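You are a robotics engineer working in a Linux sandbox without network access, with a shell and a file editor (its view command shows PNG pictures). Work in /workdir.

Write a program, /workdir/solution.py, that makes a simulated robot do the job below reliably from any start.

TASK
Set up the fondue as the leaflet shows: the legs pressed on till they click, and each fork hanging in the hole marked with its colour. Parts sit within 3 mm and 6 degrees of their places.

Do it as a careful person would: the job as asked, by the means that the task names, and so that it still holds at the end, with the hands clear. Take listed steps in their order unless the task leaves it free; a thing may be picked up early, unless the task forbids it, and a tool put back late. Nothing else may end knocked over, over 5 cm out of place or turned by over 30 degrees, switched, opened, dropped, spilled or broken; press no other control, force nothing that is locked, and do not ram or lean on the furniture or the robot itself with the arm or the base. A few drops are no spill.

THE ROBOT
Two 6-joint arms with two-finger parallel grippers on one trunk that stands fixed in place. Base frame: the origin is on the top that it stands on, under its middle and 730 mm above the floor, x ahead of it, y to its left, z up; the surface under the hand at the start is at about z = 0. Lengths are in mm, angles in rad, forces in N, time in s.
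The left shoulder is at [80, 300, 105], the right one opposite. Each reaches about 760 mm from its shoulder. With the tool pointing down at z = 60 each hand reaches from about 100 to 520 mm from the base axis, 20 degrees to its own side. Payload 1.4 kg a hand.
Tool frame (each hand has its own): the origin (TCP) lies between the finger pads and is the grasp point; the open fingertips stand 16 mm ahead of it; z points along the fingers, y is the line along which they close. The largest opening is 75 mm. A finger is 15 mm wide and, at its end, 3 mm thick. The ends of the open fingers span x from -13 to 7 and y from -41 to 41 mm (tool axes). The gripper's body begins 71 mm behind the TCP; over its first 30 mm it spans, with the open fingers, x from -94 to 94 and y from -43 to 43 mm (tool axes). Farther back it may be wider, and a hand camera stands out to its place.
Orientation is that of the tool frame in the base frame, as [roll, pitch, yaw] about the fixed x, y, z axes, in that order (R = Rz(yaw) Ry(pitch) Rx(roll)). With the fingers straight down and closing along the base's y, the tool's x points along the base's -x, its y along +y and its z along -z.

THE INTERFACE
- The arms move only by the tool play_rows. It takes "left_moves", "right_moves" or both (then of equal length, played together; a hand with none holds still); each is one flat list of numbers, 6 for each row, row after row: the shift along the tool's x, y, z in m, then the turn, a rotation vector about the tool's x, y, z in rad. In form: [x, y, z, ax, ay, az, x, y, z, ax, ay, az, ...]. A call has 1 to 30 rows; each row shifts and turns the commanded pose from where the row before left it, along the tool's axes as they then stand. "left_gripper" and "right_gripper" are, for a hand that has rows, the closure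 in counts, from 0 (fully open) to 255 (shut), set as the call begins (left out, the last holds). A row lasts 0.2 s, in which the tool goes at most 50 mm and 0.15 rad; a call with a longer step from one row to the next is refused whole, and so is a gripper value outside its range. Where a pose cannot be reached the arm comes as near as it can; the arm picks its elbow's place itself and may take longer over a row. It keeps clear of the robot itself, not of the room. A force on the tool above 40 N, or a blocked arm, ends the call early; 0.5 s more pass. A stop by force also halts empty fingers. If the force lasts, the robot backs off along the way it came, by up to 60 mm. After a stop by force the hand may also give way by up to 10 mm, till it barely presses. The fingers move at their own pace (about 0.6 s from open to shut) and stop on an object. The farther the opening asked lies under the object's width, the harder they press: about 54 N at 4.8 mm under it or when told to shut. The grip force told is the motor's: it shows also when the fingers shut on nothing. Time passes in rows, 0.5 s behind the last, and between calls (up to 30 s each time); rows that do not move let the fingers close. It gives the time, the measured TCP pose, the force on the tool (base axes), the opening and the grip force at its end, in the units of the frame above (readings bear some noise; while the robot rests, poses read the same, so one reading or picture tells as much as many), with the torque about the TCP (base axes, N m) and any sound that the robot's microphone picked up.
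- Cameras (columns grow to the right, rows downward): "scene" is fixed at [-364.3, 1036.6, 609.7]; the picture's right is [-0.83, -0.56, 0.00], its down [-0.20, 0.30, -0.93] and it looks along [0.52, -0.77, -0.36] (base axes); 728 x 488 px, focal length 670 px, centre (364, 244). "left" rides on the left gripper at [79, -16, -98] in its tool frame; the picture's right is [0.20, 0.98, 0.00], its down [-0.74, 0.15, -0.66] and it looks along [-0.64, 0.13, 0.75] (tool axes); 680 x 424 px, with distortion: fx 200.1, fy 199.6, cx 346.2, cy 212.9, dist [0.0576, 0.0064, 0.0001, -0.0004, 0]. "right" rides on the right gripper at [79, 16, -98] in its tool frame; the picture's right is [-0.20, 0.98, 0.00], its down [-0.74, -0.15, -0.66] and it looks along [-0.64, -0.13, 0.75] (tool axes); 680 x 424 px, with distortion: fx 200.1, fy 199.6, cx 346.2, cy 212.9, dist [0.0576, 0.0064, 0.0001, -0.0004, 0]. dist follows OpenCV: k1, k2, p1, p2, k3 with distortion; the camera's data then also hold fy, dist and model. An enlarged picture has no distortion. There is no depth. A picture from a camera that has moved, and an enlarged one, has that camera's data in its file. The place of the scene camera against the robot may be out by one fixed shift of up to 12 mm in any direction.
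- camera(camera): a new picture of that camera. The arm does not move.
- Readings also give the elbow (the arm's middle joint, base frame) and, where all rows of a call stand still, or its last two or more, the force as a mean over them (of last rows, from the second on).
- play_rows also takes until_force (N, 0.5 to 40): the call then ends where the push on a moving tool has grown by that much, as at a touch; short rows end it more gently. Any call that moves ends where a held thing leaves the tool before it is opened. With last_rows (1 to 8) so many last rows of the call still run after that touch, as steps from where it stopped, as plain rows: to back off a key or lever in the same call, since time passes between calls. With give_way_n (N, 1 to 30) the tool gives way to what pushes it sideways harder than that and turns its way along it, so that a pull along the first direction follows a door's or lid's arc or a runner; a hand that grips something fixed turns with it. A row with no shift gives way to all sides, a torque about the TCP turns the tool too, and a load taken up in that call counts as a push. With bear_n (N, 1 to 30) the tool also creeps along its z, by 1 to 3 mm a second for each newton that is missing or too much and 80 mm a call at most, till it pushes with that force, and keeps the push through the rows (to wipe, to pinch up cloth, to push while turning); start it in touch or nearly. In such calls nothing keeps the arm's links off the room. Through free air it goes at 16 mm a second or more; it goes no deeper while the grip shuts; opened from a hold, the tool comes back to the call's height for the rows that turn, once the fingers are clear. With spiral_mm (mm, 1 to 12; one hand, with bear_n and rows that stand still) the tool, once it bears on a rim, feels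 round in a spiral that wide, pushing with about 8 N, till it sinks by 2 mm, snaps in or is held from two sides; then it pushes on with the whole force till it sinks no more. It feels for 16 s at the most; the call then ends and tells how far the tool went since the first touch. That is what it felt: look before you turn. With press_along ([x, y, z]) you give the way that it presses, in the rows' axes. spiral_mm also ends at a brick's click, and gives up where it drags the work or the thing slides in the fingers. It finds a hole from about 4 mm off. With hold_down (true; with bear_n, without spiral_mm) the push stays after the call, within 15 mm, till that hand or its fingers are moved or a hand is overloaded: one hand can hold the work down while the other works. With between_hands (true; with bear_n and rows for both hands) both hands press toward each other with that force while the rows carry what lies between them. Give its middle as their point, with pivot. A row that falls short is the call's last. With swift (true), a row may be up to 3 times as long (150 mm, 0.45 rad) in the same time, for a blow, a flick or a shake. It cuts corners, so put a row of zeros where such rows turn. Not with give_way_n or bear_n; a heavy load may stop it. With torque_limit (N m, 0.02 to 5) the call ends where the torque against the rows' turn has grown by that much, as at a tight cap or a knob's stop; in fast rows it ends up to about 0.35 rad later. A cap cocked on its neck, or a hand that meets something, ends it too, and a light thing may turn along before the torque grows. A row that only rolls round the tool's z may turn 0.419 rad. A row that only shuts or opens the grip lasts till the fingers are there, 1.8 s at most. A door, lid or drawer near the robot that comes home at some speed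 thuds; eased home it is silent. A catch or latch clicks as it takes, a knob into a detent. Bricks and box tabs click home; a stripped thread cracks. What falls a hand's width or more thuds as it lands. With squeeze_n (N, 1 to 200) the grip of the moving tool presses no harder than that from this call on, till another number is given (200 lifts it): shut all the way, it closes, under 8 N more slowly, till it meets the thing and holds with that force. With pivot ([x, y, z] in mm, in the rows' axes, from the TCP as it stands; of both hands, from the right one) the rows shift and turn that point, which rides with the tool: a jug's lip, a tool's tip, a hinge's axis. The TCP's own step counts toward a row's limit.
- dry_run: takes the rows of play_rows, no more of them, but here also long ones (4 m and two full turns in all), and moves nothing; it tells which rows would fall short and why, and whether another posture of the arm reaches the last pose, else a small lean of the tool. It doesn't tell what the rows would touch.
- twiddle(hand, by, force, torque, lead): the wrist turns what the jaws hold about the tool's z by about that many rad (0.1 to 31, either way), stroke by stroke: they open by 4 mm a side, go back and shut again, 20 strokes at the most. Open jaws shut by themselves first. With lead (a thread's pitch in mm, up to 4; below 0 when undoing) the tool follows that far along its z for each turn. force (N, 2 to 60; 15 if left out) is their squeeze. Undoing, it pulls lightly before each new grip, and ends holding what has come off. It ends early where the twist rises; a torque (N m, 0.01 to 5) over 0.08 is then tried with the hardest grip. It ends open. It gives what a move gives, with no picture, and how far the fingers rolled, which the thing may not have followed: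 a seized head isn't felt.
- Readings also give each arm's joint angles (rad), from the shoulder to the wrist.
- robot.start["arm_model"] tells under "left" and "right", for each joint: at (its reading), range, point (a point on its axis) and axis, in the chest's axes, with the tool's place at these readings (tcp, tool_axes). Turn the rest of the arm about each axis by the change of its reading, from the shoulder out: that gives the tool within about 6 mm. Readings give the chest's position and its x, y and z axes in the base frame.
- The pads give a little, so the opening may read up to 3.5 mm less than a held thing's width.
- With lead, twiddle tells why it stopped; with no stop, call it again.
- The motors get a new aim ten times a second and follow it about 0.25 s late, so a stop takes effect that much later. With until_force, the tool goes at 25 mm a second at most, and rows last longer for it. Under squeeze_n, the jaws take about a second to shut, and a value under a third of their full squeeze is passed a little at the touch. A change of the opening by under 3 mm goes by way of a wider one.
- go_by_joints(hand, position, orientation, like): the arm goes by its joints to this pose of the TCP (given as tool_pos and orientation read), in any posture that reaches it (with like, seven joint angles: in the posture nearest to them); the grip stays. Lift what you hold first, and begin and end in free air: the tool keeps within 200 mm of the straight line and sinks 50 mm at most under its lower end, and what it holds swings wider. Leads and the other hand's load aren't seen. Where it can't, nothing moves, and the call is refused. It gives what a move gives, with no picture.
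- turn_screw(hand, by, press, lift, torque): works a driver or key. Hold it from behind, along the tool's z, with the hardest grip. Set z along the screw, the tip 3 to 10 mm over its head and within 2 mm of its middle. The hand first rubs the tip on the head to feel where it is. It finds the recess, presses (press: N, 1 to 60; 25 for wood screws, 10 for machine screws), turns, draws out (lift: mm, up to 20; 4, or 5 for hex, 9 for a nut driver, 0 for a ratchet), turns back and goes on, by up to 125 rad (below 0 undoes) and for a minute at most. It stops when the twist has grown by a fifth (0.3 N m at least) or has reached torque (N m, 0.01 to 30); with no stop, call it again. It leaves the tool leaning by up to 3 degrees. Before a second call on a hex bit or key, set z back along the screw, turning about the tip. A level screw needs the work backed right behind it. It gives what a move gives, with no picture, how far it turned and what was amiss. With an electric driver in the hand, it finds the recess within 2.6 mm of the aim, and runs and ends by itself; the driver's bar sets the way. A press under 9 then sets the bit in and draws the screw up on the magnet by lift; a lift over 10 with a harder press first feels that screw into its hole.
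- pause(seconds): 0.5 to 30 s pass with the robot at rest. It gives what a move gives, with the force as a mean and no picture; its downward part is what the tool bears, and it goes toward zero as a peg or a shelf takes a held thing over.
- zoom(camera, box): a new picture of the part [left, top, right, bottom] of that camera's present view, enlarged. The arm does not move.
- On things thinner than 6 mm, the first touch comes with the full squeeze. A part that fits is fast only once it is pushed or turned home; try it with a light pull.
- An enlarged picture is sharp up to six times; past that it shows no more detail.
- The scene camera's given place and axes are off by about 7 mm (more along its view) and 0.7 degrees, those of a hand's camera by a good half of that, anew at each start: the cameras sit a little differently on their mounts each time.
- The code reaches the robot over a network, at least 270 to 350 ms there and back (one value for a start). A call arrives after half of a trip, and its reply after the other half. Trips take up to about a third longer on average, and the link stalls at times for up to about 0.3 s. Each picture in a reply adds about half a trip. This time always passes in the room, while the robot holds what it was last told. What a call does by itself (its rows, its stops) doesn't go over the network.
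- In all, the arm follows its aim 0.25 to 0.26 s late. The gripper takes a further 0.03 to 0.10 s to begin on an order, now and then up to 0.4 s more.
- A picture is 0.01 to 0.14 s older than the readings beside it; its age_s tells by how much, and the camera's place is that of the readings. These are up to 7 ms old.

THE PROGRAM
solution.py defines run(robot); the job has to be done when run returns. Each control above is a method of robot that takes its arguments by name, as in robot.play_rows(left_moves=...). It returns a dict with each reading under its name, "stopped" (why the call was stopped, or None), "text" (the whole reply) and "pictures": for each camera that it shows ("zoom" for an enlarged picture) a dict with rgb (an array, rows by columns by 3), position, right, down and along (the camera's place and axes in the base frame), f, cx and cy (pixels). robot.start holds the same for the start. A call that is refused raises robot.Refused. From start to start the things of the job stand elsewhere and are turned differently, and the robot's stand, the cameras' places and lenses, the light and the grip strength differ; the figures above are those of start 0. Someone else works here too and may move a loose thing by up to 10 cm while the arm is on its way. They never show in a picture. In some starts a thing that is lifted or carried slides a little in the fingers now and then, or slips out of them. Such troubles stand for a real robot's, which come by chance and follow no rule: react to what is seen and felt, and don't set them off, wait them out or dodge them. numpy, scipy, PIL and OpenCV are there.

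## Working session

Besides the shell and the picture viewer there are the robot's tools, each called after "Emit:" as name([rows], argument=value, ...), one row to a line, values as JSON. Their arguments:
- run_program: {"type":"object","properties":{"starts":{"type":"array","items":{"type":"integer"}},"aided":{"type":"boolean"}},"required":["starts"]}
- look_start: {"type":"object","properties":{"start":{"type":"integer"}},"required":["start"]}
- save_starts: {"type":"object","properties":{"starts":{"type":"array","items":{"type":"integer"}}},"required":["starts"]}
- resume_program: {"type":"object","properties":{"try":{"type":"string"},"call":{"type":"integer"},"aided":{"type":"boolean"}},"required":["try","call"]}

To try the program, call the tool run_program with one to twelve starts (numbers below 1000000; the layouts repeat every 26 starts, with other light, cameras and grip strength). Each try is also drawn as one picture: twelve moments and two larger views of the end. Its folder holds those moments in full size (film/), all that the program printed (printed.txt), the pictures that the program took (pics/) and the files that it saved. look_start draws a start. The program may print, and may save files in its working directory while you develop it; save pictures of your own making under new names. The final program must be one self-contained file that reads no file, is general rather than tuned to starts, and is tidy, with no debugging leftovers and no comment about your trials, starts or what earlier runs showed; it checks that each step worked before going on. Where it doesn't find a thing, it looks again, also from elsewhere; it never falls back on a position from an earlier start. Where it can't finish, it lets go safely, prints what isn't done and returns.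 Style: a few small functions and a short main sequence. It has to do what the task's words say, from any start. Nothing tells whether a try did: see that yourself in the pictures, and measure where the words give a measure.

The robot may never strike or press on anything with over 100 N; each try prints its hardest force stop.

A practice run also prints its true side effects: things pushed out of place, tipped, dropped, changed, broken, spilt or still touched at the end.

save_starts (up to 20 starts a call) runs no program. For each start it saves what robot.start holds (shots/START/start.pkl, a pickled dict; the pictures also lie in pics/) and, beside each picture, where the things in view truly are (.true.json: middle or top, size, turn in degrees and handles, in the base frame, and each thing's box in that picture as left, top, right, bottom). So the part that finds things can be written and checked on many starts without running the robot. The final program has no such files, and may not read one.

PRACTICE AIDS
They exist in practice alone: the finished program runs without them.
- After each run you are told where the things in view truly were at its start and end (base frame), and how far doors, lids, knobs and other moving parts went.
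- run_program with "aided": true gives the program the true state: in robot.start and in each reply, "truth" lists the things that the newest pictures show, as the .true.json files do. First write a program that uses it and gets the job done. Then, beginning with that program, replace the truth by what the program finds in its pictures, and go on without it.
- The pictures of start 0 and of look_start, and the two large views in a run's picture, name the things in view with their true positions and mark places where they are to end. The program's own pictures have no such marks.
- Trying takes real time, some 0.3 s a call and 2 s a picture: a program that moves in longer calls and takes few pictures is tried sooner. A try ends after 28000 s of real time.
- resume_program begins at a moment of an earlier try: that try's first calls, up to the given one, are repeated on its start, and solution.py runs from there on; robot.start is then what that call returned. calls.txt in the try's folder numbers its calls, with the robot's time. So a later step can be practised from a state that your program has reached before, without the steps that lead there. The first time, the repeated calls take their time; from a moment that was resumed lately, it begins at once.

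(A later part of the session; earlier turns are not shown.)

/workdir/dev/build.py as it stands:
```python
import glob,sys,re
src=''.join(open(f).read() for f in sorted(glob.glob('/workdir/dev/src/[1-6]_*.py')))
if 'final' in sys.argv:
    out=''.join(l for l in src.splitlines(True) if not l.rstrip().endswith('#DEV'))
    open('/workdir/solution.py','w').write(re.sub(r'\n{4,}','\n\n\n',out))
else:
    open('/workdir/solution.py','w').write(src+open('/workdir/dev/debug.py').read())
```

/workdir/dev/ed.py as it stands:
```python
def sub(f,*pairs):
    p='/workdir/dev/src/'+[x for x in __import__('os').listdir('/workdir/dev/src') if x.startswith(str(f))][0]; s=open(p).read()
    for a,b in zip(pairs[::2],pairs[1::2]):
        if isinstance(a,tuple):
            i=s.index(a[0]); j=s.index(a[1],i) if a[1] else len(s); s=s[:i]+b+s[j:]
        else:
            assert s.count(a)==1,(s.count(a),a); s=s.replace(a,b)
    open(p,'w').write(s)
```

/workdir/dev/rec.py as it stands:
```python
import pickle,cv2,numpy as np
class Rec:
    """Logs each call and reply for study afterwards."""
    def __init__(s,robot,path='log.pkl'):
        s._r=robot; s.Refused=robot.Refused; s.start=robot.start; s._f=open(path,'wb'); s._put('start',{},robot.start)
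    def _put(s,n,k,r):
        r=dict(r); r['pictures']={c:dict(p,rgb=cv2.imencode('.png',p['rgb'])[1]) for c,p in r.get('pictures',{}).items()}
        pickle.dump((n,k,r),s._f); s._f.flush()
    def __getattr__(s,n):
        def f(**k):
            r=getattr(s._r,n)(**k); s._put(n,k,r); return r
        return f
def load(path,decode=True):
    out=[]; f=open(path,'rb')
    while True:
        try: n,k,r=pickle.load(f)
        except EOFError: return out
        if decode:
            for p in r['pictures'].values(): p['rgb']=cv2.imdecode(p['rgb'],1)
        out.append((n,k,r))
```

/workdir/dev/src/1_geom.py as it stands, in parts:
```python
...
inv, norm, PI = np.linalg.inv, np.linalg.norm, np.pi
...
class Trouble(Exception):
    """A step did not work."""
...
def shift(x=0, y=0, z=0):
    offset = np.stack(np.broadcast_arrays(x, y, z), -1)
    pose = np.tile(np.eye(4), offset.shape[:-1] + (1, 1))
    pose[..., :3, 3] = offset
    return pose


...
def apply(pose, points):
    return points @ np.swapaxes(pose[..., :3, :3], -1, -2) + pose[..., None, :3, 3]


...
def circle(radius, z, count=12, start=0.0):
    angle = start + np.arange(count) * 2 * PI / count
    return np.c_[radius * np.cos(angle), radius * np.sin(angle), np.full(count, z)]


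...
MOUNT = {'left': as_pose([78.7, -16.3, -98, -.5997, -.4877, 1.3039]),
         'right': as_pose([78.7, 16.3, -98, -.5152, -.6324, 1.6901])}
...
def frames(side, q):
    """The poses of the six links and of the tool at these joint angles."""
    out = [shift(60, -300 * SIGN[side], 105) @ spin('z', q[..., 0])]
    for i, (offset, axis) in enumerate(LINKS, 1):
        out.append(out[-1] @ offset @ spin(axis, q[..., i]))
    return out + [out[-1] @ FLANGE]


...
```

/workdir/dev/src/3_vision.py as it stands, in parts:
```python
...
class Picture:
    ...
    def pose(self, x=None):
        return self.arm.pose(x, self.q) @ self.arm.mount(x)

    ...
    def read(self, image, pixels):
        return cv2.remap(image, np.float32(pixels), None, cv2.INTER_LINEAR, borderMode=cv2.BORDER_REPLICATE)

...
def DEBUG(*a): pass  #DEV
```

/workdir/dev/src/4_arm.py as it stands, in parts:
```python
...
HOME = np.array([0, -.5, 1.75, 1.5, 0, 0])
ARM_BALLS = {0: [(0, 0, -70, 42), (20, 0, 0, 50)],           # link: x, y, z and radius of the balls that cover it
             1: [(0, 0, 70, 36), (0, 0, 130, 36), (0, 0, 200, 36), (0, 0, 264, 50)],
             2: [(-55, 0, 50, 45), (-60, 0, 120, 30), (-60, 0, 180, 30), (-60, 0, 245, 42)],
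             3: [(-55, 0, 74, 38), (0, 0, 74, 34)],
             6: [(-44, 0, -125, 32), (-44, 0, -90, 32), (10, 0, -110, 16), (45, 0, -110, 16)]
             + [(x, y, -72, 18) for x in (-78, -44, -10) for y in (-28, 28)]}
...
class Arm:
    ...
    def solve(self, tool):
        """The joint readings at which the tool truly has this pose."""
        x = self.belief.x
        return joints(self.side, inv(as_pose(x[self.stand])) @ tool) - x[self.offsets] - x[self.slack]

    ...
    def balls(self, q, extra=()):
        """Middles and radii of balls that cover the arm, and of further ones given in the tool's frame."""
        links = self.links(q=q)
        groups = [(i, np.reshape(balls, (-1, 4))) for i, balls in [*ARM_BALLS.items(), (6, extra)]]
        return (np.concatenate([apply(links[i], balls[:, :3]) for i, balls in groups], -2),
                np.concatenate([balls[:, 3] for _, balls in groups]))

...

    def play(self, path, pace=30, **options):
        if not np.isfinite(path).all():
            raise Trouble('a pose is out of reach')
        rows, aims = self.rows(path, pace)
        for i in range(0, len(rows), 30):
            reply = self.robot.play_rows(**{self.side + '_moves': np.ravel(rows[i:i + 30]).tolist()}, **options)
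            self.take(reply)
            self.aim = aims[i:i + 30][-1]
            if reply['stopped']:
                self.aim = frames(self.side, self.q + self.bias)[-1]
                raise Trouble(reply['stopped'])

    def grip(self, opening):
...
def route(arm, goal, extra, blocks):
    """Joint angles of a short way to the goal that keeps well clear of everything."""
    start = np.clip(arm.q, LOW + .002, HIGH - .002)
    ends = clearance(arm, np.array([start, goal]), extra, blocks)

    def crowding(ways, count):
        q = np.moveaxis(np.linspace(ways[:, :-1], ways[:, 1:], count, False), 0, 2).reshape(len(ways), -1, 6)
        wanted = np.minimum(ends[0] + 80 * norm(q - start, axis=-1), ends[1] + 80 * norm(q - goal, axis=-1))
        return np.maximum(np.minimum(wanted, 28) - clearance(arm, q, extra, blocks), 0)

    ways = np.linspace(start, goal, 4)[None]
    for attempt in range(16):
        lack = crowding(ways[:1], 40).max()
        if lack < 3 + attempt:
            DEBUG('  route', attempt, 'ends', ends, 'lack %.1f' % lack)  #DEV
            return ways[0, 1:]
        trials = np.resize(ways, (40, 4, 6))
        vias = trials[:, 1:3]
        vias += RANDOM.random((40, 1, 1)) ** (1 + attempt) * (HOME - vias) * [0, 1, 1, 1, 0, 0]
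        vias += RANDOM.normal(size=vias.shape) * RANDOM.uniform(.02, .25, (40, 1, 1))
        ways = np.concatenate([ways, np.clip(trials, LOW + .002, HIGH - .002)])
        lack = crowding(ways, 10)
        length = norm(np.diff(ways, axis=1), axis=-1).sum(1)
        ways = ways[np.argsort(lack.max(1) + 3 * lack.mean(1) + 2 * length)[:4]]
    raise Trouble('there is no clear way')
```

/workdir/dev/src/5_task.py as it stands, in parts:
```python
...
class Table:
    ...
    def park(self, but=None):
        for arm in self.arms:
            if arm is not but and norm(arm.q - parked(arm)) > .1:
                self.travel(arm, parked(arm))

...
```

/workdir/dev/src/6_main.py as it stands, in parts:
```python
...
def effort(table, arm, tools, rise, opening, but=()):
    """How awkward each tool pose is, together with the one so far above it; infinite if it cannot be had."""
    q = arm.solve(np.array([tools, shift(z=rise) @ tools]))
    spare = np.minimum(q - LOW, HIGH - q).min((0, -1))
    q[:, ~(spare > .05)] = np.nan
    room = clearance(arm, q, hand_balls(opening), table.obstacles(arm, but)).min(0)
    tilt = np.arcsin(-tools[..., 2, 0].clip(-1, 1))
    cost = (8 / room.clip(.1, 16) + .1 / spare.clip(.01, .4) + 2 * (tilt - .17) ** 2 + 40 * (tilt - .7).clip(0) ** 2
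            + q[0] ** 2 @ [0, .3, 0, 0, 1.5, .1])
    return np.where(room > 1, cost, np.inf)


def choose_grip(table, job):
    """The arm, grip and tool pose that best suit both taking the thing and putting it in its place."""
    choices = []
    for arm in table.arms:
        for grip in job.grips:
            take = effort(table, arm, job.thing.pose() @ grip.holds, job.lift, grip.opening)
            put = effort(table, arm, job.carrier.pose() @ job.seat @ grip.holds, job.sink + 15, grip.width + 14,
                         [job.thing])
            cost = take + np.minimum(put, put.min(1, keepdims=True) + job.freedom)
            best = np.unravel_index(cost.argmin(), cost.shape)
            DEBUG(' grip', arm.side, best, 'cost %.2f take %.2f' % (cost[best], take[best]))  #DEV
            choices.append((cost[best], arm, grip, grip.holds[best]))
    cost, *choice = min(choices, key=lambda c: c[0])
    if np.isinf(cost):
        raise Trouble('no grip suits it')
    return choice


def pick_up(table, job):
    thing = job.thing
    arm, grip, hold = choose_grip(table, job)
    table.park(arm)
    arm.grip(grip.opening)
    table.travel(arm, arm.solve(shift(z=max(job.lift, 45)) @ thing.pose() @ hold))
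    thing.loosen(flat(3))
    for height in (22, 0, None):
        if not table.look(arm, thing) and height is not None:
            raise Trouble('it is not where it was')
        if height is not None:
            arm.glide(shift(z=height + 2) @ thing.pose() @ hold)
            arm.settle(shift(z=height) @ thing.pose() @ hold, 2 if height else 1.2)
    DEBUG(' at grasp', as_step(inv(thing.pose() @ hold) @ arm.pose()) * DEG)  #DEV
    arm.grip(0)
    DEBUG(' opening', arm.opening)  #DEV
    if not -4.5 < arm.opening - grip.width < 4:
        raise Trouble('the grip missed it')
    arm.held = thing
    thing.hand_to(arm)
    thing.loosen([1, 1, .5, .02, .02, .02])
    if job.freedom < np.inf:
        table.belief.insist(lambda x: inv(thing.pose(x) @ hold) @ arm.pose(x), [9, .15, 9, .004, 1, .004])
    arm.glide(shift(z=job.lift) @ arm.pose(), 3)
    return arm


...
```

View /workdir/dev/v.png

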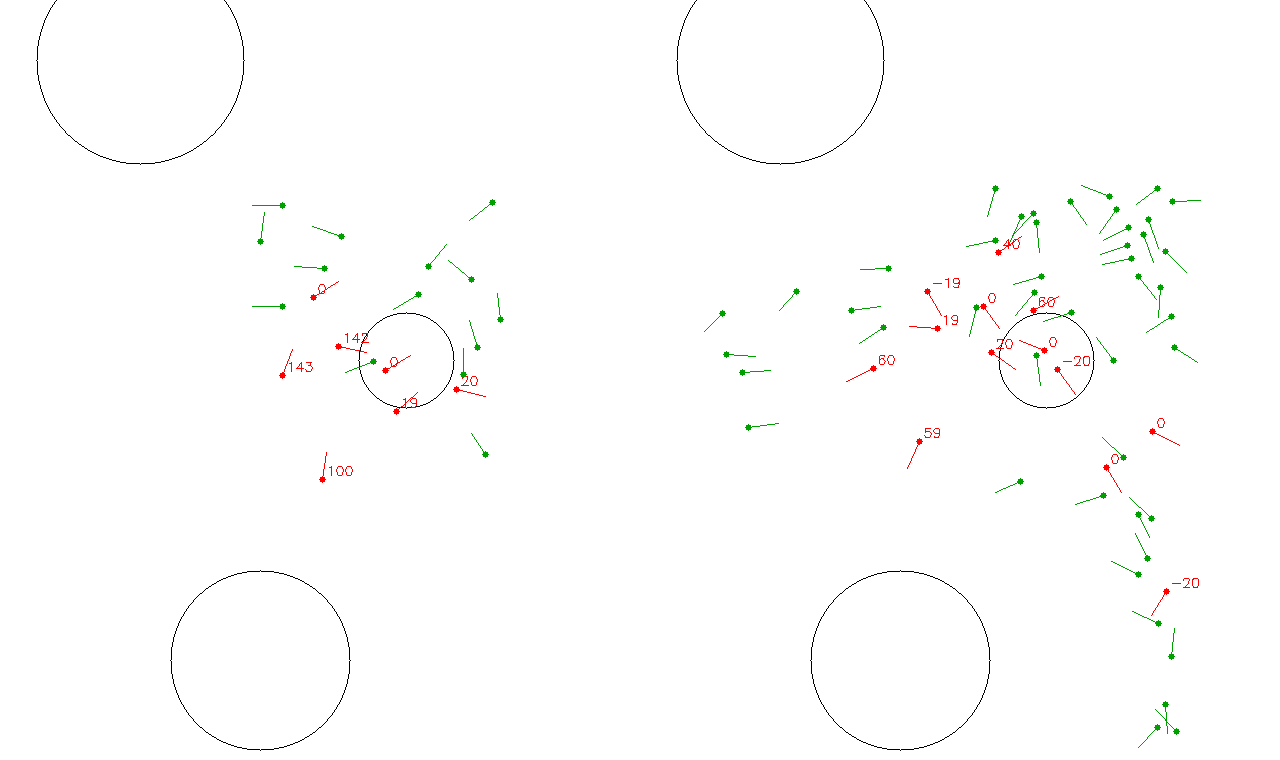

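```bash
cd /workdir/dev; cat > t5.py <<'E'
import pickle,re,numpy as np
for f in '1_geom 2_parts 3_vision 4_arm'.split(): exec(open(f'src/{f}.py').read())
from scipy.optimize import differential_evolution
np.set_printoptions(precision=0,suppress=True,linewidth=200)
D=pickle.load(open('dry.pkl','rb')); T=[];Y=[];S=[]
for s,Q,t in D:
    rows=[int(x) for x in re.findall(r'\d+',t.split('(')[0])] if t else []
    k=min(rows)-1 if rows else len(Q)
    for i in range(max(k-3,8),k): T.append(frames(s,Q[i])[-1]);Y.append(0);S.append(s)
    if rows and "body" in t: T.append(frames(s,Q[k])[-1]);Y.append(1);S.append(s)
T=np.array(T);Y=np.array(Y); print(len(Y),Y.sum())
def seg(p,a,b):
    d=b-a; t=np.clip(((p-a)@d)/(d@d),0,1); return norm(p-a-t[...,None]*d,axis=-1)
def model(v):
    hand=np.array([[v[0],0,v[1],v[2]],[v[3],0,v[4],v[5]],[v[6],0,v[7],v[8]],[0,0,0,v[9]]])
    p=apply(T,hand[:,:3])
    d=[seg(p,np.array([v[10],-300,v[11]]),np.array([v[10],300,v[11]]))-v[12],
       seg(p,np.array([0,0,0.]),np.array([v[13],0,600]))-v[14], seg(p,np.array([60,-300,0.]),np.array([60,-300,v[15]]))-v[16]]
    return (np.array(d)-hand[:,3]).min(-1)
def cost(v):
    d=model(v).min(0); z=np.where(Y,d,-d)/4
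    return np.minimum(np.logaddexp(0,z),5).sum()
B=[(-120,0),(-150,-30),(0,90),(0,120),(-150,-30),(0,90),(-80,40),(-200,-30),(0,110),(-60,50),(-20,120),(-40,150),(0,90),(-250,0),(10,90),(50,200),(20,100)]
r=differential_evolution(cost,B,maxiter=250,popsize=12,seed=1,tol=1e-4)
print(r.fun,r.x); d=model(r.x); print('errors',((d.min(0)<0)!=Y).sum(),'by',np.bincount(d.argmin(0)[Y==1]))
E
time python3 t5.py
```

```text
631 115
220.86063732699378 [ -27.  -56.   45.   68.  -97.    0.  -46. -187.   60.  -49.   44.   23.    0. -170.   58.  104.   85.]
errors 80 by [15 29 71]
real	0m35.169s
user	0m35.773s
sys	0m0.068s
```

```bash
cd /workdir/dev; cat > e.py <<'E'
from ed import sub
sub(4,"(10, 0, -110, 16), (45, 0, -110, 16)]","(10, 0, -110, 16), (45, 0, -110, 16)]",
"""        groups = [(i, np.reshape(balls, (-1, 4))) for i, balls in [*ARM_BALLS.items(), (6, extra)]]
""","""        camera = [*MOUNT[self.side][:3, 3] + [4, 0, -6], 20]
        groups = [(i, np.reshape(balls, (-1, 4))) for i, balls in [*ARM_BALLS.items(), (6, camera), (6, extra)]]
""",
"""    def play(self, path, pace=30, **options):
""","""    def allows(self, path):
        \"\"\"Whether the robot, which keeps clear of itself, would follow the path.\"\"\"
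        rows = min((self.rows(path, pace)[0] for pace in (50, 100, 200)), key=lambda rows: len(rows) > 30)
        return self.side + ' hand would fall short' not in self.robot.dry_run(**self.moves(rows))

    def moves(self, rows):
        return {self.side + '_moves': np.ravel(rows).tolist()}

    def play(self, path, pace=30, **options):
""",
"**{self.side + '_moves': np.ravel(rows[i:i + 30]).tolist()}, **options)","**self.moves(rows[i:i + 30]), **options)",
"""            if reply['stopped']:
                self.aim = frames(self.side, self.q + self.bias)[-1]
                raise Trouble(reply['stopped'])
""","""            if reply['stopped'] or 'out of reach' in reply['text']:
                self.aim = frames(self.side, self.q + self.bias)[-1]
                raise Trouble(reply['stopped'] or 'the arm cannot get there')
""",
"""    ways = np.linspace(start, goal, 4)[None]
""","""    ways, refused = np.linspace(start, goal, 4)[None], []
""",
"""            return ways[0, 1:]
""","""            if arm.allows(ways[0, 1:]):
                return ways[0, 1:]
            refused.append(ways[0])
""",
"""        ways = ways[np.argsort(lack.max(1) + 3 * lack.mean(1) + 2 * length)[:4]]
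""","""        shunned = sum(np.exp(-((ways - way) ** 2).sum((1, 2))) for way in refused)
        ways = ways[np.argsort(lack.max(1) + 3 * lack.mean(1) + 2 * length + 8 * shunned)[:4]]
""")
sub(6,("def choose_grip","    arm.grip(grip.opening)"),'''def choose_grip(table, job):
    """The arm, grip and tool pose that best suit both taking the thing and putting it in its place."""
    choices = []
    for arm in table.arms:
        for grip in job.grips:
            take = effort(table, arm, job.thing.pose() @ grip.holds, job.lift, grip.opening)
            put = effort(table, arm, job.carrier.pose() @ job.seat @ grip.holds, job.sink + 15, grip.width + 14,
                         [job.thing])
            choices.append((take + np.minimum(put, put.min(1, keepdims=True) + job.freedom), arm, grip))
    for _ in range(150):
        cost, arm, grip = min(choices, key=lambda choice: choice[0].min())
        best = np.unravel_index(cost.argmin(), cost.shape)
        DEBUG(' grip', arm.side, best, 'cost %.2f' % cost[best])  #DEV
        if np.isinf(cost[best]):
            break
        table.park(arm)
        if within_reach(arm, job.thing.pose() @ grip.holds[best], job.lift):
            return arm, grip, grip.holds[best]
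        cost += np.exp(-norm(grip.holds - grip.holds[best], axis=(2, 3)) ** 2)
        cost[best] = np.inf
    raise Trouble('no grip suits it')


def within_reach(arm, tool, rise):
    """Whether the robot would bring the tool down to this pose, and a little to all sides of it."""
    path = arm.solve(np.array([shift(*p) for p in [(0, 0, rise + 10), (0, 0, rise / 2), *circle(6, -4, 4)]]) @ tool)
    return np.isfinite(path).all() and arm.allows([HOME + path[0] * [1, 0, 0, 0, 0, 1], *path])


def pick_up(table, job):
    thing = job.thing
    arm, grip, hold = choose_grip(table, job)
''',
"cost += np.exp(-norm(grip.holds - grip.holds[best], axis=(2, 3)) ** 2)","cost += np.exp(-4 * norm((grip.holds - grip.holds[best])[..., :3], axis=(2, 3)) ** 2)",
"q[0] ** 2 @ [0, .3, 0, 0, 1.5, .1]","q[0] ** 2 @ [.1, .4, 0, 0, 1.5, .1]")
E
python3 e.py; python3 build.py
```

```text
(no output)
```

Emit:
run_program(starts=[4], aided=true)

```text
start 4: the program ran to its end; ended at 659 s after 314 calls; force stops 2, the hardest at 41 N; side effects: none; picture: runs/015_start4/film.png
truly, at the start (base frame, mm): fondue board middle [270.0, 110.0, 14.0], turned -90.0 degrees; burner cup middle [133.0, -150.0, 10.0], turned -104.0 degrees; tea light middle [297.0, -188.0, 8.0], turned 138.0 degrees; pot ring middle [262.0, 334.0, 18.0], turned -83.0 degrees; fondue pot middle [430.0, -227.0, 35.0], turned 99.0 degrees; fondue fork middle [312.0, -40.0, 89.0], turned -90.0 degrees; fondue fork middle [224.0, -40.0, 89.0], turned -90.0 degrees; fondue fork middle [356.0, -40.0, 89.0], turned -90.0 degrees; fondue fork middle [268.0, -40.0, 89.0], turned -90.0 degrees; fondue leg middle [225.0, 522.0, 53.0], turned -98.0 degrees; fondue leg middle [271.0, 516.0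, 53.0], turned -98.0 degrees; fondue leg middle [316.0, 510.0, 53.0], turned -98.0 degrees; fondue leg middle [362.0, 504.0, 53.0], turned -98.0 degrees; ring rest middle [262.0, 334.0, 7.0], turned -83.0 degrees; leaflet middle [588.0, 181.0, 133.0], turned -103.0 degrees; sample sign middle [390.0, -495.0, 20.0], turned -90.0 degrees
truly, at the end (base frame, mm): fondue board middle [269.0, 110.0, 14.0], turned -90.0 degrees; burner cup middle [269.0, 111.0, 21.0], turned -179.0 degrees; tea light middle [269.0, 111.0, 28.0], turned -177.0 degrees; pot ring middle [269.0, 109.0, 90.0], turned -90.0 degrees; fondue pot middle [430.0, -227.0, 35.0], turned 99.0 degrees; fondue fork middle [312.0, -40.0, 89.0], turned -90.0 degrees; fondue fork middle [224.0, -40.0, 89.0], turned -90.0 degrees; fondue fork middle [356.0, -40.0, 89.0], turned -90.0 degrees; fondue fork middle [268.0, -40.0, 89.0], turned -90.0 degrees; fondue leg middle [318.0, 158.0, 57.0], turned -135.0 degrees; fondue leg middle [221.0, 158.0, 57.0], turned -135.0 degrees; fondue leg middle [221.0, 62.0, 57.0], turned -150.0 degrees; fondue leg middle [317.0, 62.0, 57.0], turned -165.0 degrees; ring rest middle [263.0, 336.0, 7.0], turned -83.0 degrees; fork holder middle [290.0, -40.0, 43.0], turned 0.0 degrees; medium trivet bar middle [170.0, -440.0, 9.0], turned 0.0 degrees
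it does not click
it does not click
stopped in row 5 (left hand): the force on the tool passed its limit at 40 N (the readings are from after the stop); the commanded pose is now the measured one
stopped in row 7 (left hand): the force on the tool passed its limit at 41 N (the readings are from after the stop); the commanded pose is now the measured one
, in install
    arm = pick_up(table, job)
  File "solution.py", line 855, in pick_up
    arm, grip, hold = choose_grip(table, job)
                      ~~~~~~~~~~~^^^^^^^^^^^^
  File "solution.py", line 844, in choose_grip
    raise Trouble('no grip suits it')
<run_path>.Trouble: no grip suits it

real 662s cpu 37s
```

```bash
cd /workdir; sed -n '/== cup/,$p' $(ls -d runs/* | tail -1)/debug.txt | cut -c1-220 | head -150
```

```text
== cup
 grip right (3, 2) cost 4.50
  route 1 ends [132.1  35.1] lack 0.0
   fit 1 c47 cup OK n88 s0.97 u1 [ 0.3  2.1  0.3  0.   0.1 -0.   0.2] 4.6px/mm
  settle [ 1.8 -0.3 -1. ] [ 0.2  0.  -0.3] bias [0. 0. 0. 0. 0. 0.] F [-0.2 -0.9 -0.4]
   fit 2 c50 cup OK n88 s0.99 u1 [ 0.2 -0.4  0.4 -0.1  0.1 -0.   0.3] 6.7px/mm
  settle [-1.   0.2  1.4] [-0.1  0.1  0. ] bias [-3.5  4.6 -0.2 -5.2 -0.6  0.1] F [-1.3  0.3  0. ]
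   fit 3 c53 cup OK n88 s0.98 u2 [ 0.4 -0.4  0.2 -0.1  0.2  0.   0.1] 7.0px/mm
 at grasp [-0.7  0.6  1.6 -0.2 -0.1  0.1]
 opening 46.8
   fit 4 c56 cup OK n64 s0.98 u2 [ 0.  -0.3  0.2 -0.5  0.7  0.1 -0. ] 6.6px/mm
  route 1 ends [35.1 15. ] lack 0.4
  settle [-0.3 -1.7  0.4] [ 0.2 -0.1 -0.1] bias [-2.  -0.3 -0.4  0.3  0.   1. ] F [-3.2 -5.  -2. ]
  settle [-0.1 -0.9  4.8] [ 0.4 -0.2  0. ] bias [-2.2  2.3 -7.7  0.7 -0.2  1.5] F [-1.9 -2.2 -2.5]
  settle [-0.3  2.1 -2.1] [-0.  -0.1 -0.2] bias [ -2.4  -1.3 -14.5   5.1  -0.8   1.1] F [-0.7 -0.7 -1.1]
  settle [-0.5 -0.9  3.9] [ 0.3 -0.1  0.1] bias [ -2.2 -10.6  11.5  -9.8  -1.2   3.4] F [ 1.   2.2 -0.1]
   fit 5 c64 board OK n255 s0.75 u1 [-0.6 -0.7  1.9  0.2  0.1  0.4 -0.1] 2.5px/mm
   fit 6 c65 cup OK n61 s0.98 u1 [-0.1 -0.   0.1  0.1 -0.2 -0.   0.5] 7.0px/mm
 hover [ 0.5  0.1 14.4 -0.1 -0.6 -0.6]
  settle [-1.3 -0.9  0.7] [ 0.3 -0.2  0.1] bias [ -2.1 -10.7  -0.8  -1.8  -1.4   2.8] F [ 0.2  1.4 -1. ]
  settle [ 0.6  0.5 -0.2] [-0.1  0.1 -0.1] bias [ -1.7 -10.8  -1.2  -3.1  -1.8   2.9] F [-2.7 -3.4 -2.3]
  settle [ 0.5 -0.   0.4] [-0.1  0.1 -0. ] bias [ -1.8 -11.1  -0.7  -2.9  -1.6   3.3] F [ 2.   2.9 -0.2]
   fit 7 c69 board OK n258 s0.73 u0 [ 0.1  0.1  0.1  0.1 -0.1 -0.  -0. ] 2.6px/mm
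   fit 8 c70 cup OK n62 s1.00 u0 [-0.1 -0.   0.1  0.   0.   0.   0.4] 7.1px/mm
 hover [-0.5 -0.4  8.7  0.   0.1  0.1]
 down to 0 [ 0.3  0.8  2.9  0.2  0.2 -0.4] F [-0.8  0.4 -0.2]
 felt round [ 0.7 -0.8  0.7  0.1  0.  -0.3] F [-2.1 -3.4 -1.9]
   fit 9 c75 board OK n260 s0.74 u1 [ 0.2 -0.9  0.1 -0.   0.  -0.1  0. ] 2.4px/mm
   fit 10 c76 board BAD n14 s0.36 u0 [ 0.  -0.   0.1  0.   0.   0.1  0. ] 5.4px/mm
   fit 11 c76 cup OK n63 s1.00 u1 [ 0.5 -1.  -0.1  0.1 -0.2  0.1  0. ] 5.8px/mm
 check True [ 0.5 -1.  -0.1  0.1 -0.2  0.1]
== tea light
 grip right (4, 1) cost 5.33
  route 1 ends [34.3 38.9] lack 0.0
   fit 12 c81 tea light OK n78 s1.00 u2 [ 3.5 -0.2 -0.3  0.  -0.   0.  -0.5] 6.2px/mm
  settle [ 0.5  1.2 -0.9] [-0.3 -0.1 -0.3] bias [0. 0. 0. 0. 0. 0.] F [ 0.1 -0.2  0.1]
   fit 13 c84 tea light OK n78 s1.00 u1 [-0.1  0.7 -0.3  0.1  0.   0.  -0.2] 7.0px/mm
  settle [0.9 0.2 0.7] [-0.1  0.2 -0.3] bias [-0.8  2.1 -0.3 -0.3  1.9  0.5] F [-0.1  0.7  0.1]
   fit 14 c87 tea light OK n78 s1.00 u0 [ 0.5  0.3  0.1  0.  -0.1 -0.   0. ] 7.8px/mm
 at grasp [ 1.4  0.1  0.8 -0.1  0.3 -0.3]
 opening 36.3
   fit 15 c90 tea light OK n55 s0.95 u4 [-0.2 -0.5  0.4 -0.1 -0.   0.  -0.3] 8.2px/mm
  route 1 ends [38.9 15. ] lack 0.0
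  settle [-0.6  0.6  1.8] [-0.  -0.1  0.2] bias [-0.9  1.6 -0.7 -0.3  2.6  2.6] F [2.4 4.1 1.3]
  settle [2.  0.1 1.4] [-0.   0.5 -0.1] bias [-1.1  1.3 -3.7  6.   2.6  0. ] F [-1.7 -2.6 -1.7]
  settle [ 1.8 -0.5  2.2] [ 0.   0.3 -0.2] bias [-1.1  1.3 -8.4  5.7  2.9  0.3] F [ 0.9  2.3 -0.5]
  settle [-4.1 -0.3 -5.4] [ 0.  -0.7 -0.1] bias [ -0.9   1.6 -18.4   8.6   2.8   1.8] F [-1.5 -2.  -0.5]
   fit 16 c97 cup OK n35 s0.94 u1 [-0.7  0.8  0.9  0.1  0.4 -0.1 -0. ] 6.1px/mm
   fit 17 c98 cup OK n19 s0.95 u0 [ 0.1 -0.1  0.  -0.   0.1  0.   0. ] 6.6px/mm
   fit 18 c98 tea light OK n55 s0.98 u3 [-0.1  0.   0.2 -0.1 -0.4 -0.   1. ] 8.3px/mm
 hover [ 2.7  0.8 32.4 -0.3 -0.9  0.1]
  settle [ 4.4 -0.   4.3] [ 0.2  0.9 -0.2] bias [-0.7 -0.2 10.3 -3.4  2.7  2.3] F [-2.8 -5.2 -2. ]
  settle [-2.3  1.3 -2.3] [-0.2 -0.4  0. ] bias [-1.1 -0.3 -6.6 -2.   2.1  2.7] F [-0.3  1.1  0.4]
  settle [1.1 0.3 3.1] [-0.1  0.3  0.1] bias [-1.5 -0.9  5.9 -5.3  2.6  2.1] F [ 0.4  0.2 -0.7]
  settle [ 1.3 -0.4  1.7] [ 0.   0.3 -0.1] bias [-1.6 -2.   0.6 -1.9  2.9  1.6] F [ 0.3  2.  -0.4]
   fit 19 c103 cup OK n19 s1.00 u0 [ 0.   0.3  0.1  0.   0.1 -0.1 -0.1] 7.2px/mm
   fit 20 c104 cup OK n19 s1.00 u0 [-0.   0.   0.1 -0.   0.  -0.   0. ] 7.1px/mm
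   fit 21 c104 tea light OK n55 s1.00 u1 [-0.2 -0.   0.2 -0.1 -0.1 -0.   0.7] 8.3px/mm
 hover [-1.2 -0.6 14.3 -0.2  0.2  0.1]
  settle [ 0.1  0.9 -1.2] [-0.  -0.1 -0.1] bias [-1.4 -2.2 -3.5 -1.5  2.8  1.9] F [1.8 3.3 0.7]
  settle [ 0.2 -1.1  1. ] [-0.2  0.1  0.1] bias [-1.9  0.4 -4.9 -1.2  2.9  2.2] F [-2.5 -5.2 -3.1]
  settle [ 0.   0.5 -0.4] [-0.1 -0.   0.1] bias [-0.4 -0.  -5.3 -0.8  4.5  2.7] F [-5.5 -8.6 -1.7]
   fit 22 c108 cup OK n21 s1.00 u5 [-0.5 -0.5 -0.2 -0.1  0.1 -0.1 -0.1] 7.1px/mm
   fit 23 c109 cup OK n19 s1.00 u0 [-0.  -0.1 -0.1 -0.   0.  -0.   0. ] 7.1px/mm
   fit 24 c109 tea light OK n54 s1.00 u1 [-0.1 -0.   0.1 -0.1 -0.1  0.   0.5] 8.3px/mm
 hover [ 0.  -0.1 16.8 -0.1 -0.1 -0. ]
 down to 5 [ 2.8 -0.   6.7  0.2 -0.9 -0. ] F [-1.3 -1.7 -0.2]
   fit 25 c113 cup OK n61 s0.82 u1 [-1.7  0.2  0.4  0.1  0.2  0.2 -0.1] 6.0px/mm
   fit 26 c114 cup OK n54 s0.83 u0 [ 0.  -0.  -0.  -0.  -0.   0.1 -0. ] 5.9px/mm
   fit 27 c114 tea light OK n78 s0.96 u3 [ 0.7 -0.5  2.4 -0.3  0.2 -0.   0.4] 6.3px/mm
 check True [ 0.7 -0.5  2.2 -0.2  0.2  0. ]
== leg
 grip left (4, 1) cost 1.96
  route 1 ends [40.8 53. ] lack 0.0
  route 1 ends [42.1 18.8] lack 0.5
   fit 28 c121 leg OK n82 s0.91 u9 [ 1.1 -2.7 -2.3 -0.8 -0.3 -0.1 -1.3] 4.9px/mm
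  settle [ 0.9 -0.1 -0.5] [0.1 0.2 0. ] bias [0. 0. 0. 0. 0. 0.] F [-0.9 -1.1 -0.4]
   fit 29 c124 leg OK n84 s0.94 u5 [ 0.4 -0.2 -1.7 -0.1  0.1 -0.  -1. ] 6.1px/mm
  settle [-0.5 -0.2  0.7] [-0.  -0.1 -0.1] bias [-0.4 -0.3  0.6 -3.9  0.3 -0.5] F [ 0.3 -0.4 -0.2]
   fit 30 c127 leg OK n86 s0.92 u3 [ 0.  -0.2 -1.1  0.  -0.1 -0.  -0.6] 5.8px/mm
 at grasp [-0.6 -0.3  0.   0.   0.1 -0.1]
 opening 13.2
   fit 31 c130 leg OK n64 s0.94 u2 [ 0.3  0.2 -0.2  0.  -0.  -0.  -0.8] 5.0px/mm
  route 1 ends [29.6 15.4] lack 0.2
  settle [0.3 0.8 0.8] [-0.1 -0.   0. ] bias [ 0.1 -0.5  0.1 -1.9  0.2  1.3] F [ 1.3 -0.2 -0.5]
  settle [1.8 0.1 1.5] [-0.1  0.2 -0.1] bias [-0.3 -0.2 -2.1  0.   0.7  0.8] F [-2.6  0.9 -1.6]
  settle [ 0.6  1.3 -0.2] [-0.1  0.3 -0.1] bias [-0.1  0.3 -9.5  2.1  1.4  1.9] F [-1.1  0.5 -1.4]
  settle [-1.  -0.1 -0.8] [-0.2 -0.2  0. ] bias [-1.4 -0.2 -9.  -0.5  1.8  1.4] F [1.4 0.2 0. ]
   fit 32 c137 board OK n187 s0.78 u11 [-3.4  2.9  2.1 -0.4 -0.2  0.7  0.2] 2.0px/mm
   fit 33 c138 board OK n62 s0.76 u3 [-0.  -0.2  0.1 -0.1 -0.1 -0.  -0.3] 4.1px/mm
   fit 34 c138 leg OK n64 s0.92 u2 [ 0.1 -0.1 -0.1 -0.1 -0.1 -0.  -0.6] 5.3px/mm
 hover [ 5.7  0.5 25.6  0.3  0.2 -0.7]
  settle [-1.4  0.4  0.3] [0.1 0.  0.2] bias [-0.8 -0.2 -6.6 -0.8  4.5  1.9] F [-0.4 -0.3 -1.4]
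  settle [-1.4 -0.9  0.8] [ 0.  -0.1 -0.1] bias [-1.1 -3.6 -3.3 -0.8  4.  -1.2] F [ 0.5  0.2 -0.7]
  settle [ 0.8 -0.8  0.5] [ 0.2 -0.   0. ] bias [-0.4 -5.2 -2.9  1.5  4.1  1.7] F [ 0.8 -0.9  0. ]
  settle [0.6 0.1 0.1] [-0.   0.   0.3] bias [-0.2 -4.6 -6.1  2.4  3.5  1.8] F [0.1 0.5 0.3]
   fit 35 c143 board OK n186 s0.80 u2 [-0.   0.5 -0.2 -0.1 -0.   0.1  0.1] 2.2px/mm
   fit 36 c144 board OK n53 s0.62 u2 [-0.1 -0.1 -0.  -0.1 -0.   0.  -0.1] 4.7px/mm
   fit 37 c144 leg OK n64 s0.94 u1 [ 0.1 -0.  -0.2 -0.1  0.1 -0.  -0.6] 5.3px/mm
 hover [ 0.  -0.2 16.   0.   0.1 -0.3]
 down to 7 [ 1.2  1.1  6.5  0.3 -0.1 -0.1] F [ 2.7 -1.2  0. ]
 press 6 [ 0.1  0.9 -1.1  0.3  0.2 -0.2] F [0.8 0.6 3. ] lag [ 2.  15.1 18.9  2.3  6.6 -2. ] [ -1.3 263.1 249.7   0.1   1.4  -0.3] []
   !! c147 heard snap
 press 12 [-0.   0.5 -2.6  0.   0.3 -0.1] F [-3.   1.8  5.6] lag [-0.3 32.3 34.3  6.3  3.4 -2.4] [ -1.3 263.1 249.7   0.1   1.4  -0.3] []
 press 18 [-0.3  0.6 -3.   0.1  0.4 -0.1] F [-1.1  0.5 13.3] lag [ 0.8 50.6 53.1  5.7  6.5 -1.4] [ -1.3 263.1 249.7   0.1   1.4  -0.3] []
 press 24 [-1.3  1.2 -3.7  0.   0.5  0. ] F [-0.9  0.9 18.3] lag [-3.  70.3 69.1  6.5  5.9 -3.3] [ -1.3 263.1 249.7   0.1   1.4  -0.3] []
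 press 30 [-2.5 -0.2 -5.8 -0.   0.8 -0.2] F [-0.4  1.9 22.8] lag [ 1.1 87.3 82.   9.1  7.6 -3.2] [ -1.3 263.1 249.7   0.1   1.4  -0.3] []
 press 36 [-4.1 -0.5 -8.9 -0.2  1.4 -0.1] F [ 1.3 -1.  27.5] lag [-0.7 98.4 97.2 10.3  7.4 -3. ] [ -1.3 263.1 249.7   0.1   1.4  -0.3] []
 press 42 [-4.5 -1.1 -9.8 -0.2  1.6 -0.2] F [ 0.   1.7 33.3] lag [  1.9 117.2 113.4  12.    9.2  -2.6] [ -1.3 263.1 249.7   0.1   1.4  -0.3] []
 press 48 [ -4.9  -0.8 -10.4  -0.3   1.7  -0.1] F [ 0.   0.5 36.8] lag [ -0.6 134.9 131.4  12.8   9.   -3.2] [ -1.3 263.1 249.7   0.1   1.4  -0.3] []
   fit 38 c157 board OK n177 s0.79 u1 [ 0.2 -0.3  0.4 -0.2 -0.1  0.1 -0. ] 2.2px/mm
   fit 39 c158 board OK n34 s0.97 u2 [-0.1 -0.2 -0.1 -0.  -0.   0.  -0.3] 4.2px/mm
   fit 40 c158 leg OK n92 s0.93 u4 [ 0.7  1.1 -0.8 -0.3 -0.4 -0.1 -1. ] 5.6px/mm
 check True [ 0.6  1.  -0.7 -0.3 -0.4 -0.1]
== leg
 grip left (4, 1) cost 1.89
  route 1 ends [18.4 18.9] lack 2.3
   fit 41 c163 leg OK n84 s0.92 u2 [ 0.9 -0.5 -0.7 -0.3 -0.1 -0.  -0.8] 5.1px/mm
  settle [-0.9  0.2  0.3] [-0.2  0.2  0.3] bias [0. 0. 0. 0. 0. 0.] F [2.6 3.7 1.6]
   fit 42 c166 leg OK n86 s0.92 u4 [ 1.2 -0.3 -0.2  0.1 -0.  -0.1 -0.8] 6.2px/mm
  settle [ 0.1 -0.5  0.4] [-0.   0.1 -0.3] bias [ 2.3 -0.9  0.6  0.1  2.8 -0.5] F [-0.9 -2.2 -1.2]
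   fit 43 c169 leg OK n86 s0.92 u1 [ 0.3  0.1 -0.5  0.   0.  -0.  -0.6] 5.9px/mm
 at grasp [ 0.3 -0.7 -0.   0.   0.1 -0.3]
 opening 13.5
   fit 44 c172 leg OK n63 s0.94 u2 [ 0.5  0.4 -0.3  0.1  0.1 -0.  -0.8] 5.1px/mm
  route 1 ends [28.6 15.4] lack 0.7
  settle [0.8 0.9 1.6] [-0.2  0.4 -0.2] bias [ 2.7 -1.1  0.3  0.3  3.2  3.8] F [ 1.1  1.2 -0.8]
  settle [-0.6 -0.6  0.5] [-0.2 -0.   0.1] bias [ 1.8 -3.3 -1.5  0.5  3.5  4.1] F [0.8 0.2 0.7]
  settle [-1.  -0.6  0.9] [ 0.1  0.  -0.1] bias [ 4.2 -4.4 -1.3  1.   4.9  4.9] F [ 0.1  0.4 -0.9]
  settle [ 0.1  0.6 -0.1] [-0.   0.2  0. ] bias [ 4.3 -7.6 -1.1  3.   4.7  5.4] F [ 0.6 -1.   0.6]
   fit 45 c179 board OK n275 s0.76 u6 [ 2.3  0.6 -0.1  0.1  0.   0.  -0.3] 2.5px/mm
   fit 46 c180 board OK n144 s0.53 u3 [-0.   0.1 -0.2 -0.   0.1  0.2 -0.6] 3.5px/mm
   fit 47 c180 leg OK n65 s0.94 u2 [ 0.  -0.1 -0.  -0.2 -0.  -0.  -0.6] 5.3px/mm
 hover [-1.6 -1.6 27.  -0.2  0.1 -0.2]
  settle [ 0.4  0.1 -0.4] [-0.   0.   0.2] bias [ 3.7 -8.  -0.6  2.3  4.6  4.7] F [ 1.8 -1.3  0.6]
   fit 48 c182 board OK n276 s0.79 u4 [-0.8 -0.4 -0.2 -0.   0.3 -0.1 -0.2] 2.7px/mm
   fit 49 c183 board OK n124 s0.61 u3 [-0.   0.1 -0.1 -0.1  0.1  0.1 -0.4] 3.3px/mm
   fit 50 c183 leg OK n65 s0.92 u1 [ 0.1 -0.  -0.1 -0.1  0.  -0.  -0.5] 5.4px/mm
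 hover [-0.1  0.7 16.2  0.2 -0.  -0.2]
  settle [-0.3  0.1 -0.2] [ 0.1 -0.2 -0.1] bias [ 3.9 -7.7 -0.5  1.8  4.7  4.1] F [ 0.6 -0.2  0.9]
   fit 51 c185 board OK n277 s0.79 u3 [ 0.3  0.2  0.   0.   0.   0.  -0.3] 2.7px/mm
   fit 52 c186 board OK n123 s0.63 u2 [-0.   0.1 -0.  -0.1  0.   0.  -0.3] 3.4px/mm
   fit 53 c186 leg OK n65 s0.94 u1 [ 0.1 -0.  -0.1 -0.1  0.1 -0.  -0.5] 5.4px/mm
 hover [ 0.6 -0.2 16.1 -0.1 -0.2  0.1]
 down to 7 [-0.5  0.1  5.9 -0.3 -0.1 -0. ] F [-0.7  1.5  0.8]
 press 6 [-1.7 -0.1 -1.8 -0.1  0.3  0.1] F [0.  0.7 2.8] lag [-2.3 12.3 12.9  3.2 -3.8 -0.2] [ -2.1 184.6 253.5   2.9  -2.9   0.2] []
   !! c189 heard snap
 press 12 [-1.9  0.4 -2.9 -0.3  0.4  0.1] F [ 1.9 -2.5 10.2] lag [-7.5 24.  29.1  8.3 -8.8 -4. ] [ -2.1 184.6 253.5   2.9  -2.9   0.2] []
 press 18 [-2.4 -0.5 -3.3 -0.2  0.6  0.1] F [ 2.  -0.2 14. ] lag [-2.  37.  47.2  9.6 -8.1  0.8] [ -2.1 184.6 253.5   2.9  -2.9   0.2] []
 press 24 [-2.7  0.2 -3.9 -0.2  0.7  0.3] F [ 0.5 -1.3 18. ] lag [ -6.4  49.3  64.7  12.3 -10.6  -0.1] [ -2.1 184.6 253.5   2.9  -2.9   0.2] []
```

```bash
cd /workdir; sed -n '/== ring/,$p' $(ls -d runs/* | tail -1)/debug.txt | cut -c1-200 | head -60; grep -A1 heard runs/015_start4/debug.txt | cut -c1-100; cd dev; python3 -c "
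from rec import load
L=load('../runs/015_start4/log.pkl',False)
print(L[147][2]['text'])"
```

```text
== ring
 grip left (4, 21) cost 2.15
   !! c282 stops so far 2, the hardest at 41 N
  route 1 ends [23.9 35.2] lack 0.0
   !! c284 stops so far 2, the hardest at 41 N
   fit 83 c285 ring OK n358 s0.87 u9 [-0.9  2.7  0.5 -0.4 -0.3  0.4 -0.4] 2.7px/mm
   !! c286 stops so far 2, the hardest at 41 N
   !! c287 stops so far 2, the hardest at 41 N
  settle [12.7 -1.8  3.7] [-0.3  3.6 -0.5] bias [0. 0. 0. 0. 0. 0.] F [ 0.6  0.4 -1.4]
   !! c288 stops so far 2, the hardest at 41 N
  settle [ 0.2 -0.5  0.8] [ 0.1  0.2 -0. ] bias [  0.2  -5.7 -19.3  -0.3  54.3   3.8] F [ 0.8 -0.6 -0.2]
   fit 84 c289 ring OK n320 s0.92 u4 [ 0.5 -0.   0.3 -0.2 -0.2  0.1 -0.4] 2.7px/mm
   !! c290 stops so far 2, the hardest at 41 N
   !! c291 stops so far 2, the hardest at 41 N
  settle [-1.1  2.4  0.1] [-0.4 -0.1  0.3] bias [  0.8  -6.2 -19.7  -0.1  54.8   4.2] F [-1.3  0.1  0.4]
   !! c292 stops so far 2, the hardest at 41 N
  settle [ 0.  -1.2  0.1] [ 0.3  0.3 -0. ] bias [  0.9  -6.9 -18.9   4.5  55.2   1.9] F [ 2.8  0.5 -0.4]
   !! c293 stops so far 2, the hardest at 41 N
  settle [ 0.6 -1.   0.4] [ 0.   0.2 -0. ] bias [  1.8  -8.2 -18.1  -0.1  55.5   2.4] F [1.2 0.6 0.1]
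   fit 85 c294 ring OK n282 s0.95 u6 [-0.  -1.1 -0.  -0.1 -0.1 -0.2 -0.4] 2.5px/mm
 at grasp [ 1.3 -0.2  0.1 -0.   0.2 -0.2]
   !! c295 stops so far 2, the hardest at 41 N
 opening 46.5
   !! c296 stops so far 2, the hardest at 41 N
   fit 86 c297 ring OK n265 s0.90 u2 [-0.8 -0.5 -0.   0.1 -0.1 -0.  -0.4] 2.7px/mm
  route 1 ends [25.  19.7] lack 2.0
   !! c299 stops so far 2, the hardest at 41 N
   !! c300 stops so far 2, the hardest at 41 N
  settle [ 2.8 -2.  13.7] [ 1.   2.3 -0.1] bias [  2.1  -7.8 -19.9  -0.   56.    2.9] F [-2.   0.6 -3.8]
   !! c301 stops so far 2, the hardest at 41 N
  settle [-0.5 -2.1  4.2] [ 0.4  0.4 -0.1] bias [  3.1 -42.8 -35.1   9.5  51.9   3.5] F [-0.1 -0.9 -4.8]
   !! c302 stops so far 2, the hardest at 41 N
  settle [ 1.6 -1.3  0.9] [0.3 0.3 0. ] bias [  6.6 -50.4 -39.2  15.3  50.5   7.9] F [-1.7  1.3 -4.8]
   !! c303 stops so far 2, the hardest at 41 N
  settle [-1.1 -0.2 -1.2] [ 0.  -0.3  0. ] bias [  6.9 -50.2 -42.7  15.   49.3   7.9] F [-2.1  1.  -4.8]
   fit 87 c304 board OK n87 s0.80 u2 [-0.8 -0.7  0.8 -0.2  0.  -0.1  0.2] 2.3px/mm
   fit 88 c305 board OK n86 s0.80 u1 [-0.   0.2  0.  -0.  -0.  -0.   0.2] 1.7px/mm
   fit 89 c305 ring OK n266 s0.92 u1 [ 0.   0.   0.   0.  -0.1 -0.  -0.3] 2.6px/mm
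 hover [ 1.1 -1.4 27.  -0.1 -0.2  0.1]
   !! c306 stops so far 2, the hardest at 41 N
  settle [-0.2 -0.2 -0.9] [-0.1  0.  -0.2] bias [  7.  -49.9 -40.5  14.8  48.9   8. ] F [ 0.4 -0.7 -3.5]
   fit 90 c307 board OK n86 s0.81 u1 [ 0.1 -0.1  0.2 -0.1 -0.  -0.   0.2] 2.3px/mm
   fit 91 c308 board OK n85 s0.80 u1 [ 0.   0.1  0.  -0.  -0.  -0.   0.2] 1.7px/mm
   fit 92 c308 ring OK n267 s0.94 u1 [ 0.   0.  -0.   0.  -0.   0.  -0.3] 2.6px/mm
 hover [-0.1 -0.6 15.7  0.2 -0.   0.2]
   !! c309 stops so far 2, the hardest at 41 N
 down to 6 [-0.8  0.4  4.8  0.1 -0.1 -0.2] F [ 0.6 -0.9 -2.9]
   !! c310 stops so far 2, the hardest at 41 N
 down to 0 [-1.5  0.2  0.8  0.2 -0.3 -0.3] F [ 0.5  0.  -0.5]
   !! c311 stops so far 2, the hardest at 41 N
   !! c312 stops so far 2, the hardest at 41 N
   fit 93 c313 board OK n81 s0.85 u1 [-0.7 -0.3 -0.4  0.   0.1 -0.1 -0.1] 2.1px/mm
   fit 94 c314 board OK n81 s0.86 u1 [-0.   0.1 -0.1 -0.   0.  -0.   0. ] 1.7px/mm
   fit 95 c314 ring OK n348 s0.82 u2 [-1.2  0.2  1.2 -0.1 -0.3 -0.3 -0.4] 2.8px/mm
 check True [-1.1  0.2  1.2 -0.1 -0.3 -0.2]
== pot
 grip left (0, 0) cost inf
Traceback (most recent call last):
  File "solution.py", line 1004, in run
    try: _run(Count(robot))
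--
   !! c189 heard snap
 press 12 [-1.9  0.4 -2.9 -0.3  0.4  0.1] F [ 1.9 -2.5 10.2] lag [-7.5 24.  29.1  8.3 -8.8 -4. ] [ -
--
   !! c227 heard snap
 press 6 [-0.9  0.2 -1.5 -0.2  0.2  0. ] F [ 0.  -0.4  5.5] lag [-3.6 17.2 15.1  4.  -5.2 -2.7] [ -3
--
   !! c269 heard snap
   !! c269 stops so far 1, the hardest at 40 N
t: 314.0
left_tool_pos: [313.4, 150.0, 77.8]
left_orientation: [-3.087, 0.206, 2.665]
left_ft_force: [-3.0, 1.8, 5.6]
left_moment: [0.01, -0.04, -0.03]
left_opening: 13.2
left_gripper_force: 56.0
left_joint angles: [0.503, 0.077, 0.0, 1.92, 0.937, 1.524, 0.026]
left_elbow: [95.0, 281.0, 368.0]
right_tool_pos: [180.2, -404.4, 231.1]
right_orientation: [-3.136, 0.38, 2.445]
right_ft_force: [0.5, -0.1, 0.5]
right_moment: [-0.04, 0.06, -0.01]
right_opening: 52.2
right_gripper_force: 0.0
right_joint angles: [-0.712, -0.489, 0.0, 1.747, 1.503, 1.571, -0.014]
right_elbow: [-19.1, -231.8, 337.9]
left joints allow a turn about the tool's z of: [2.094, -2.094]
chest position: [0.1, 0.0, 105.1]
chest axes: [[1.0, 0.0, 0.0001], [0.0, 1.0, 0.0], [-0.0001, 0.0, 1.0]]
heard: snap
```

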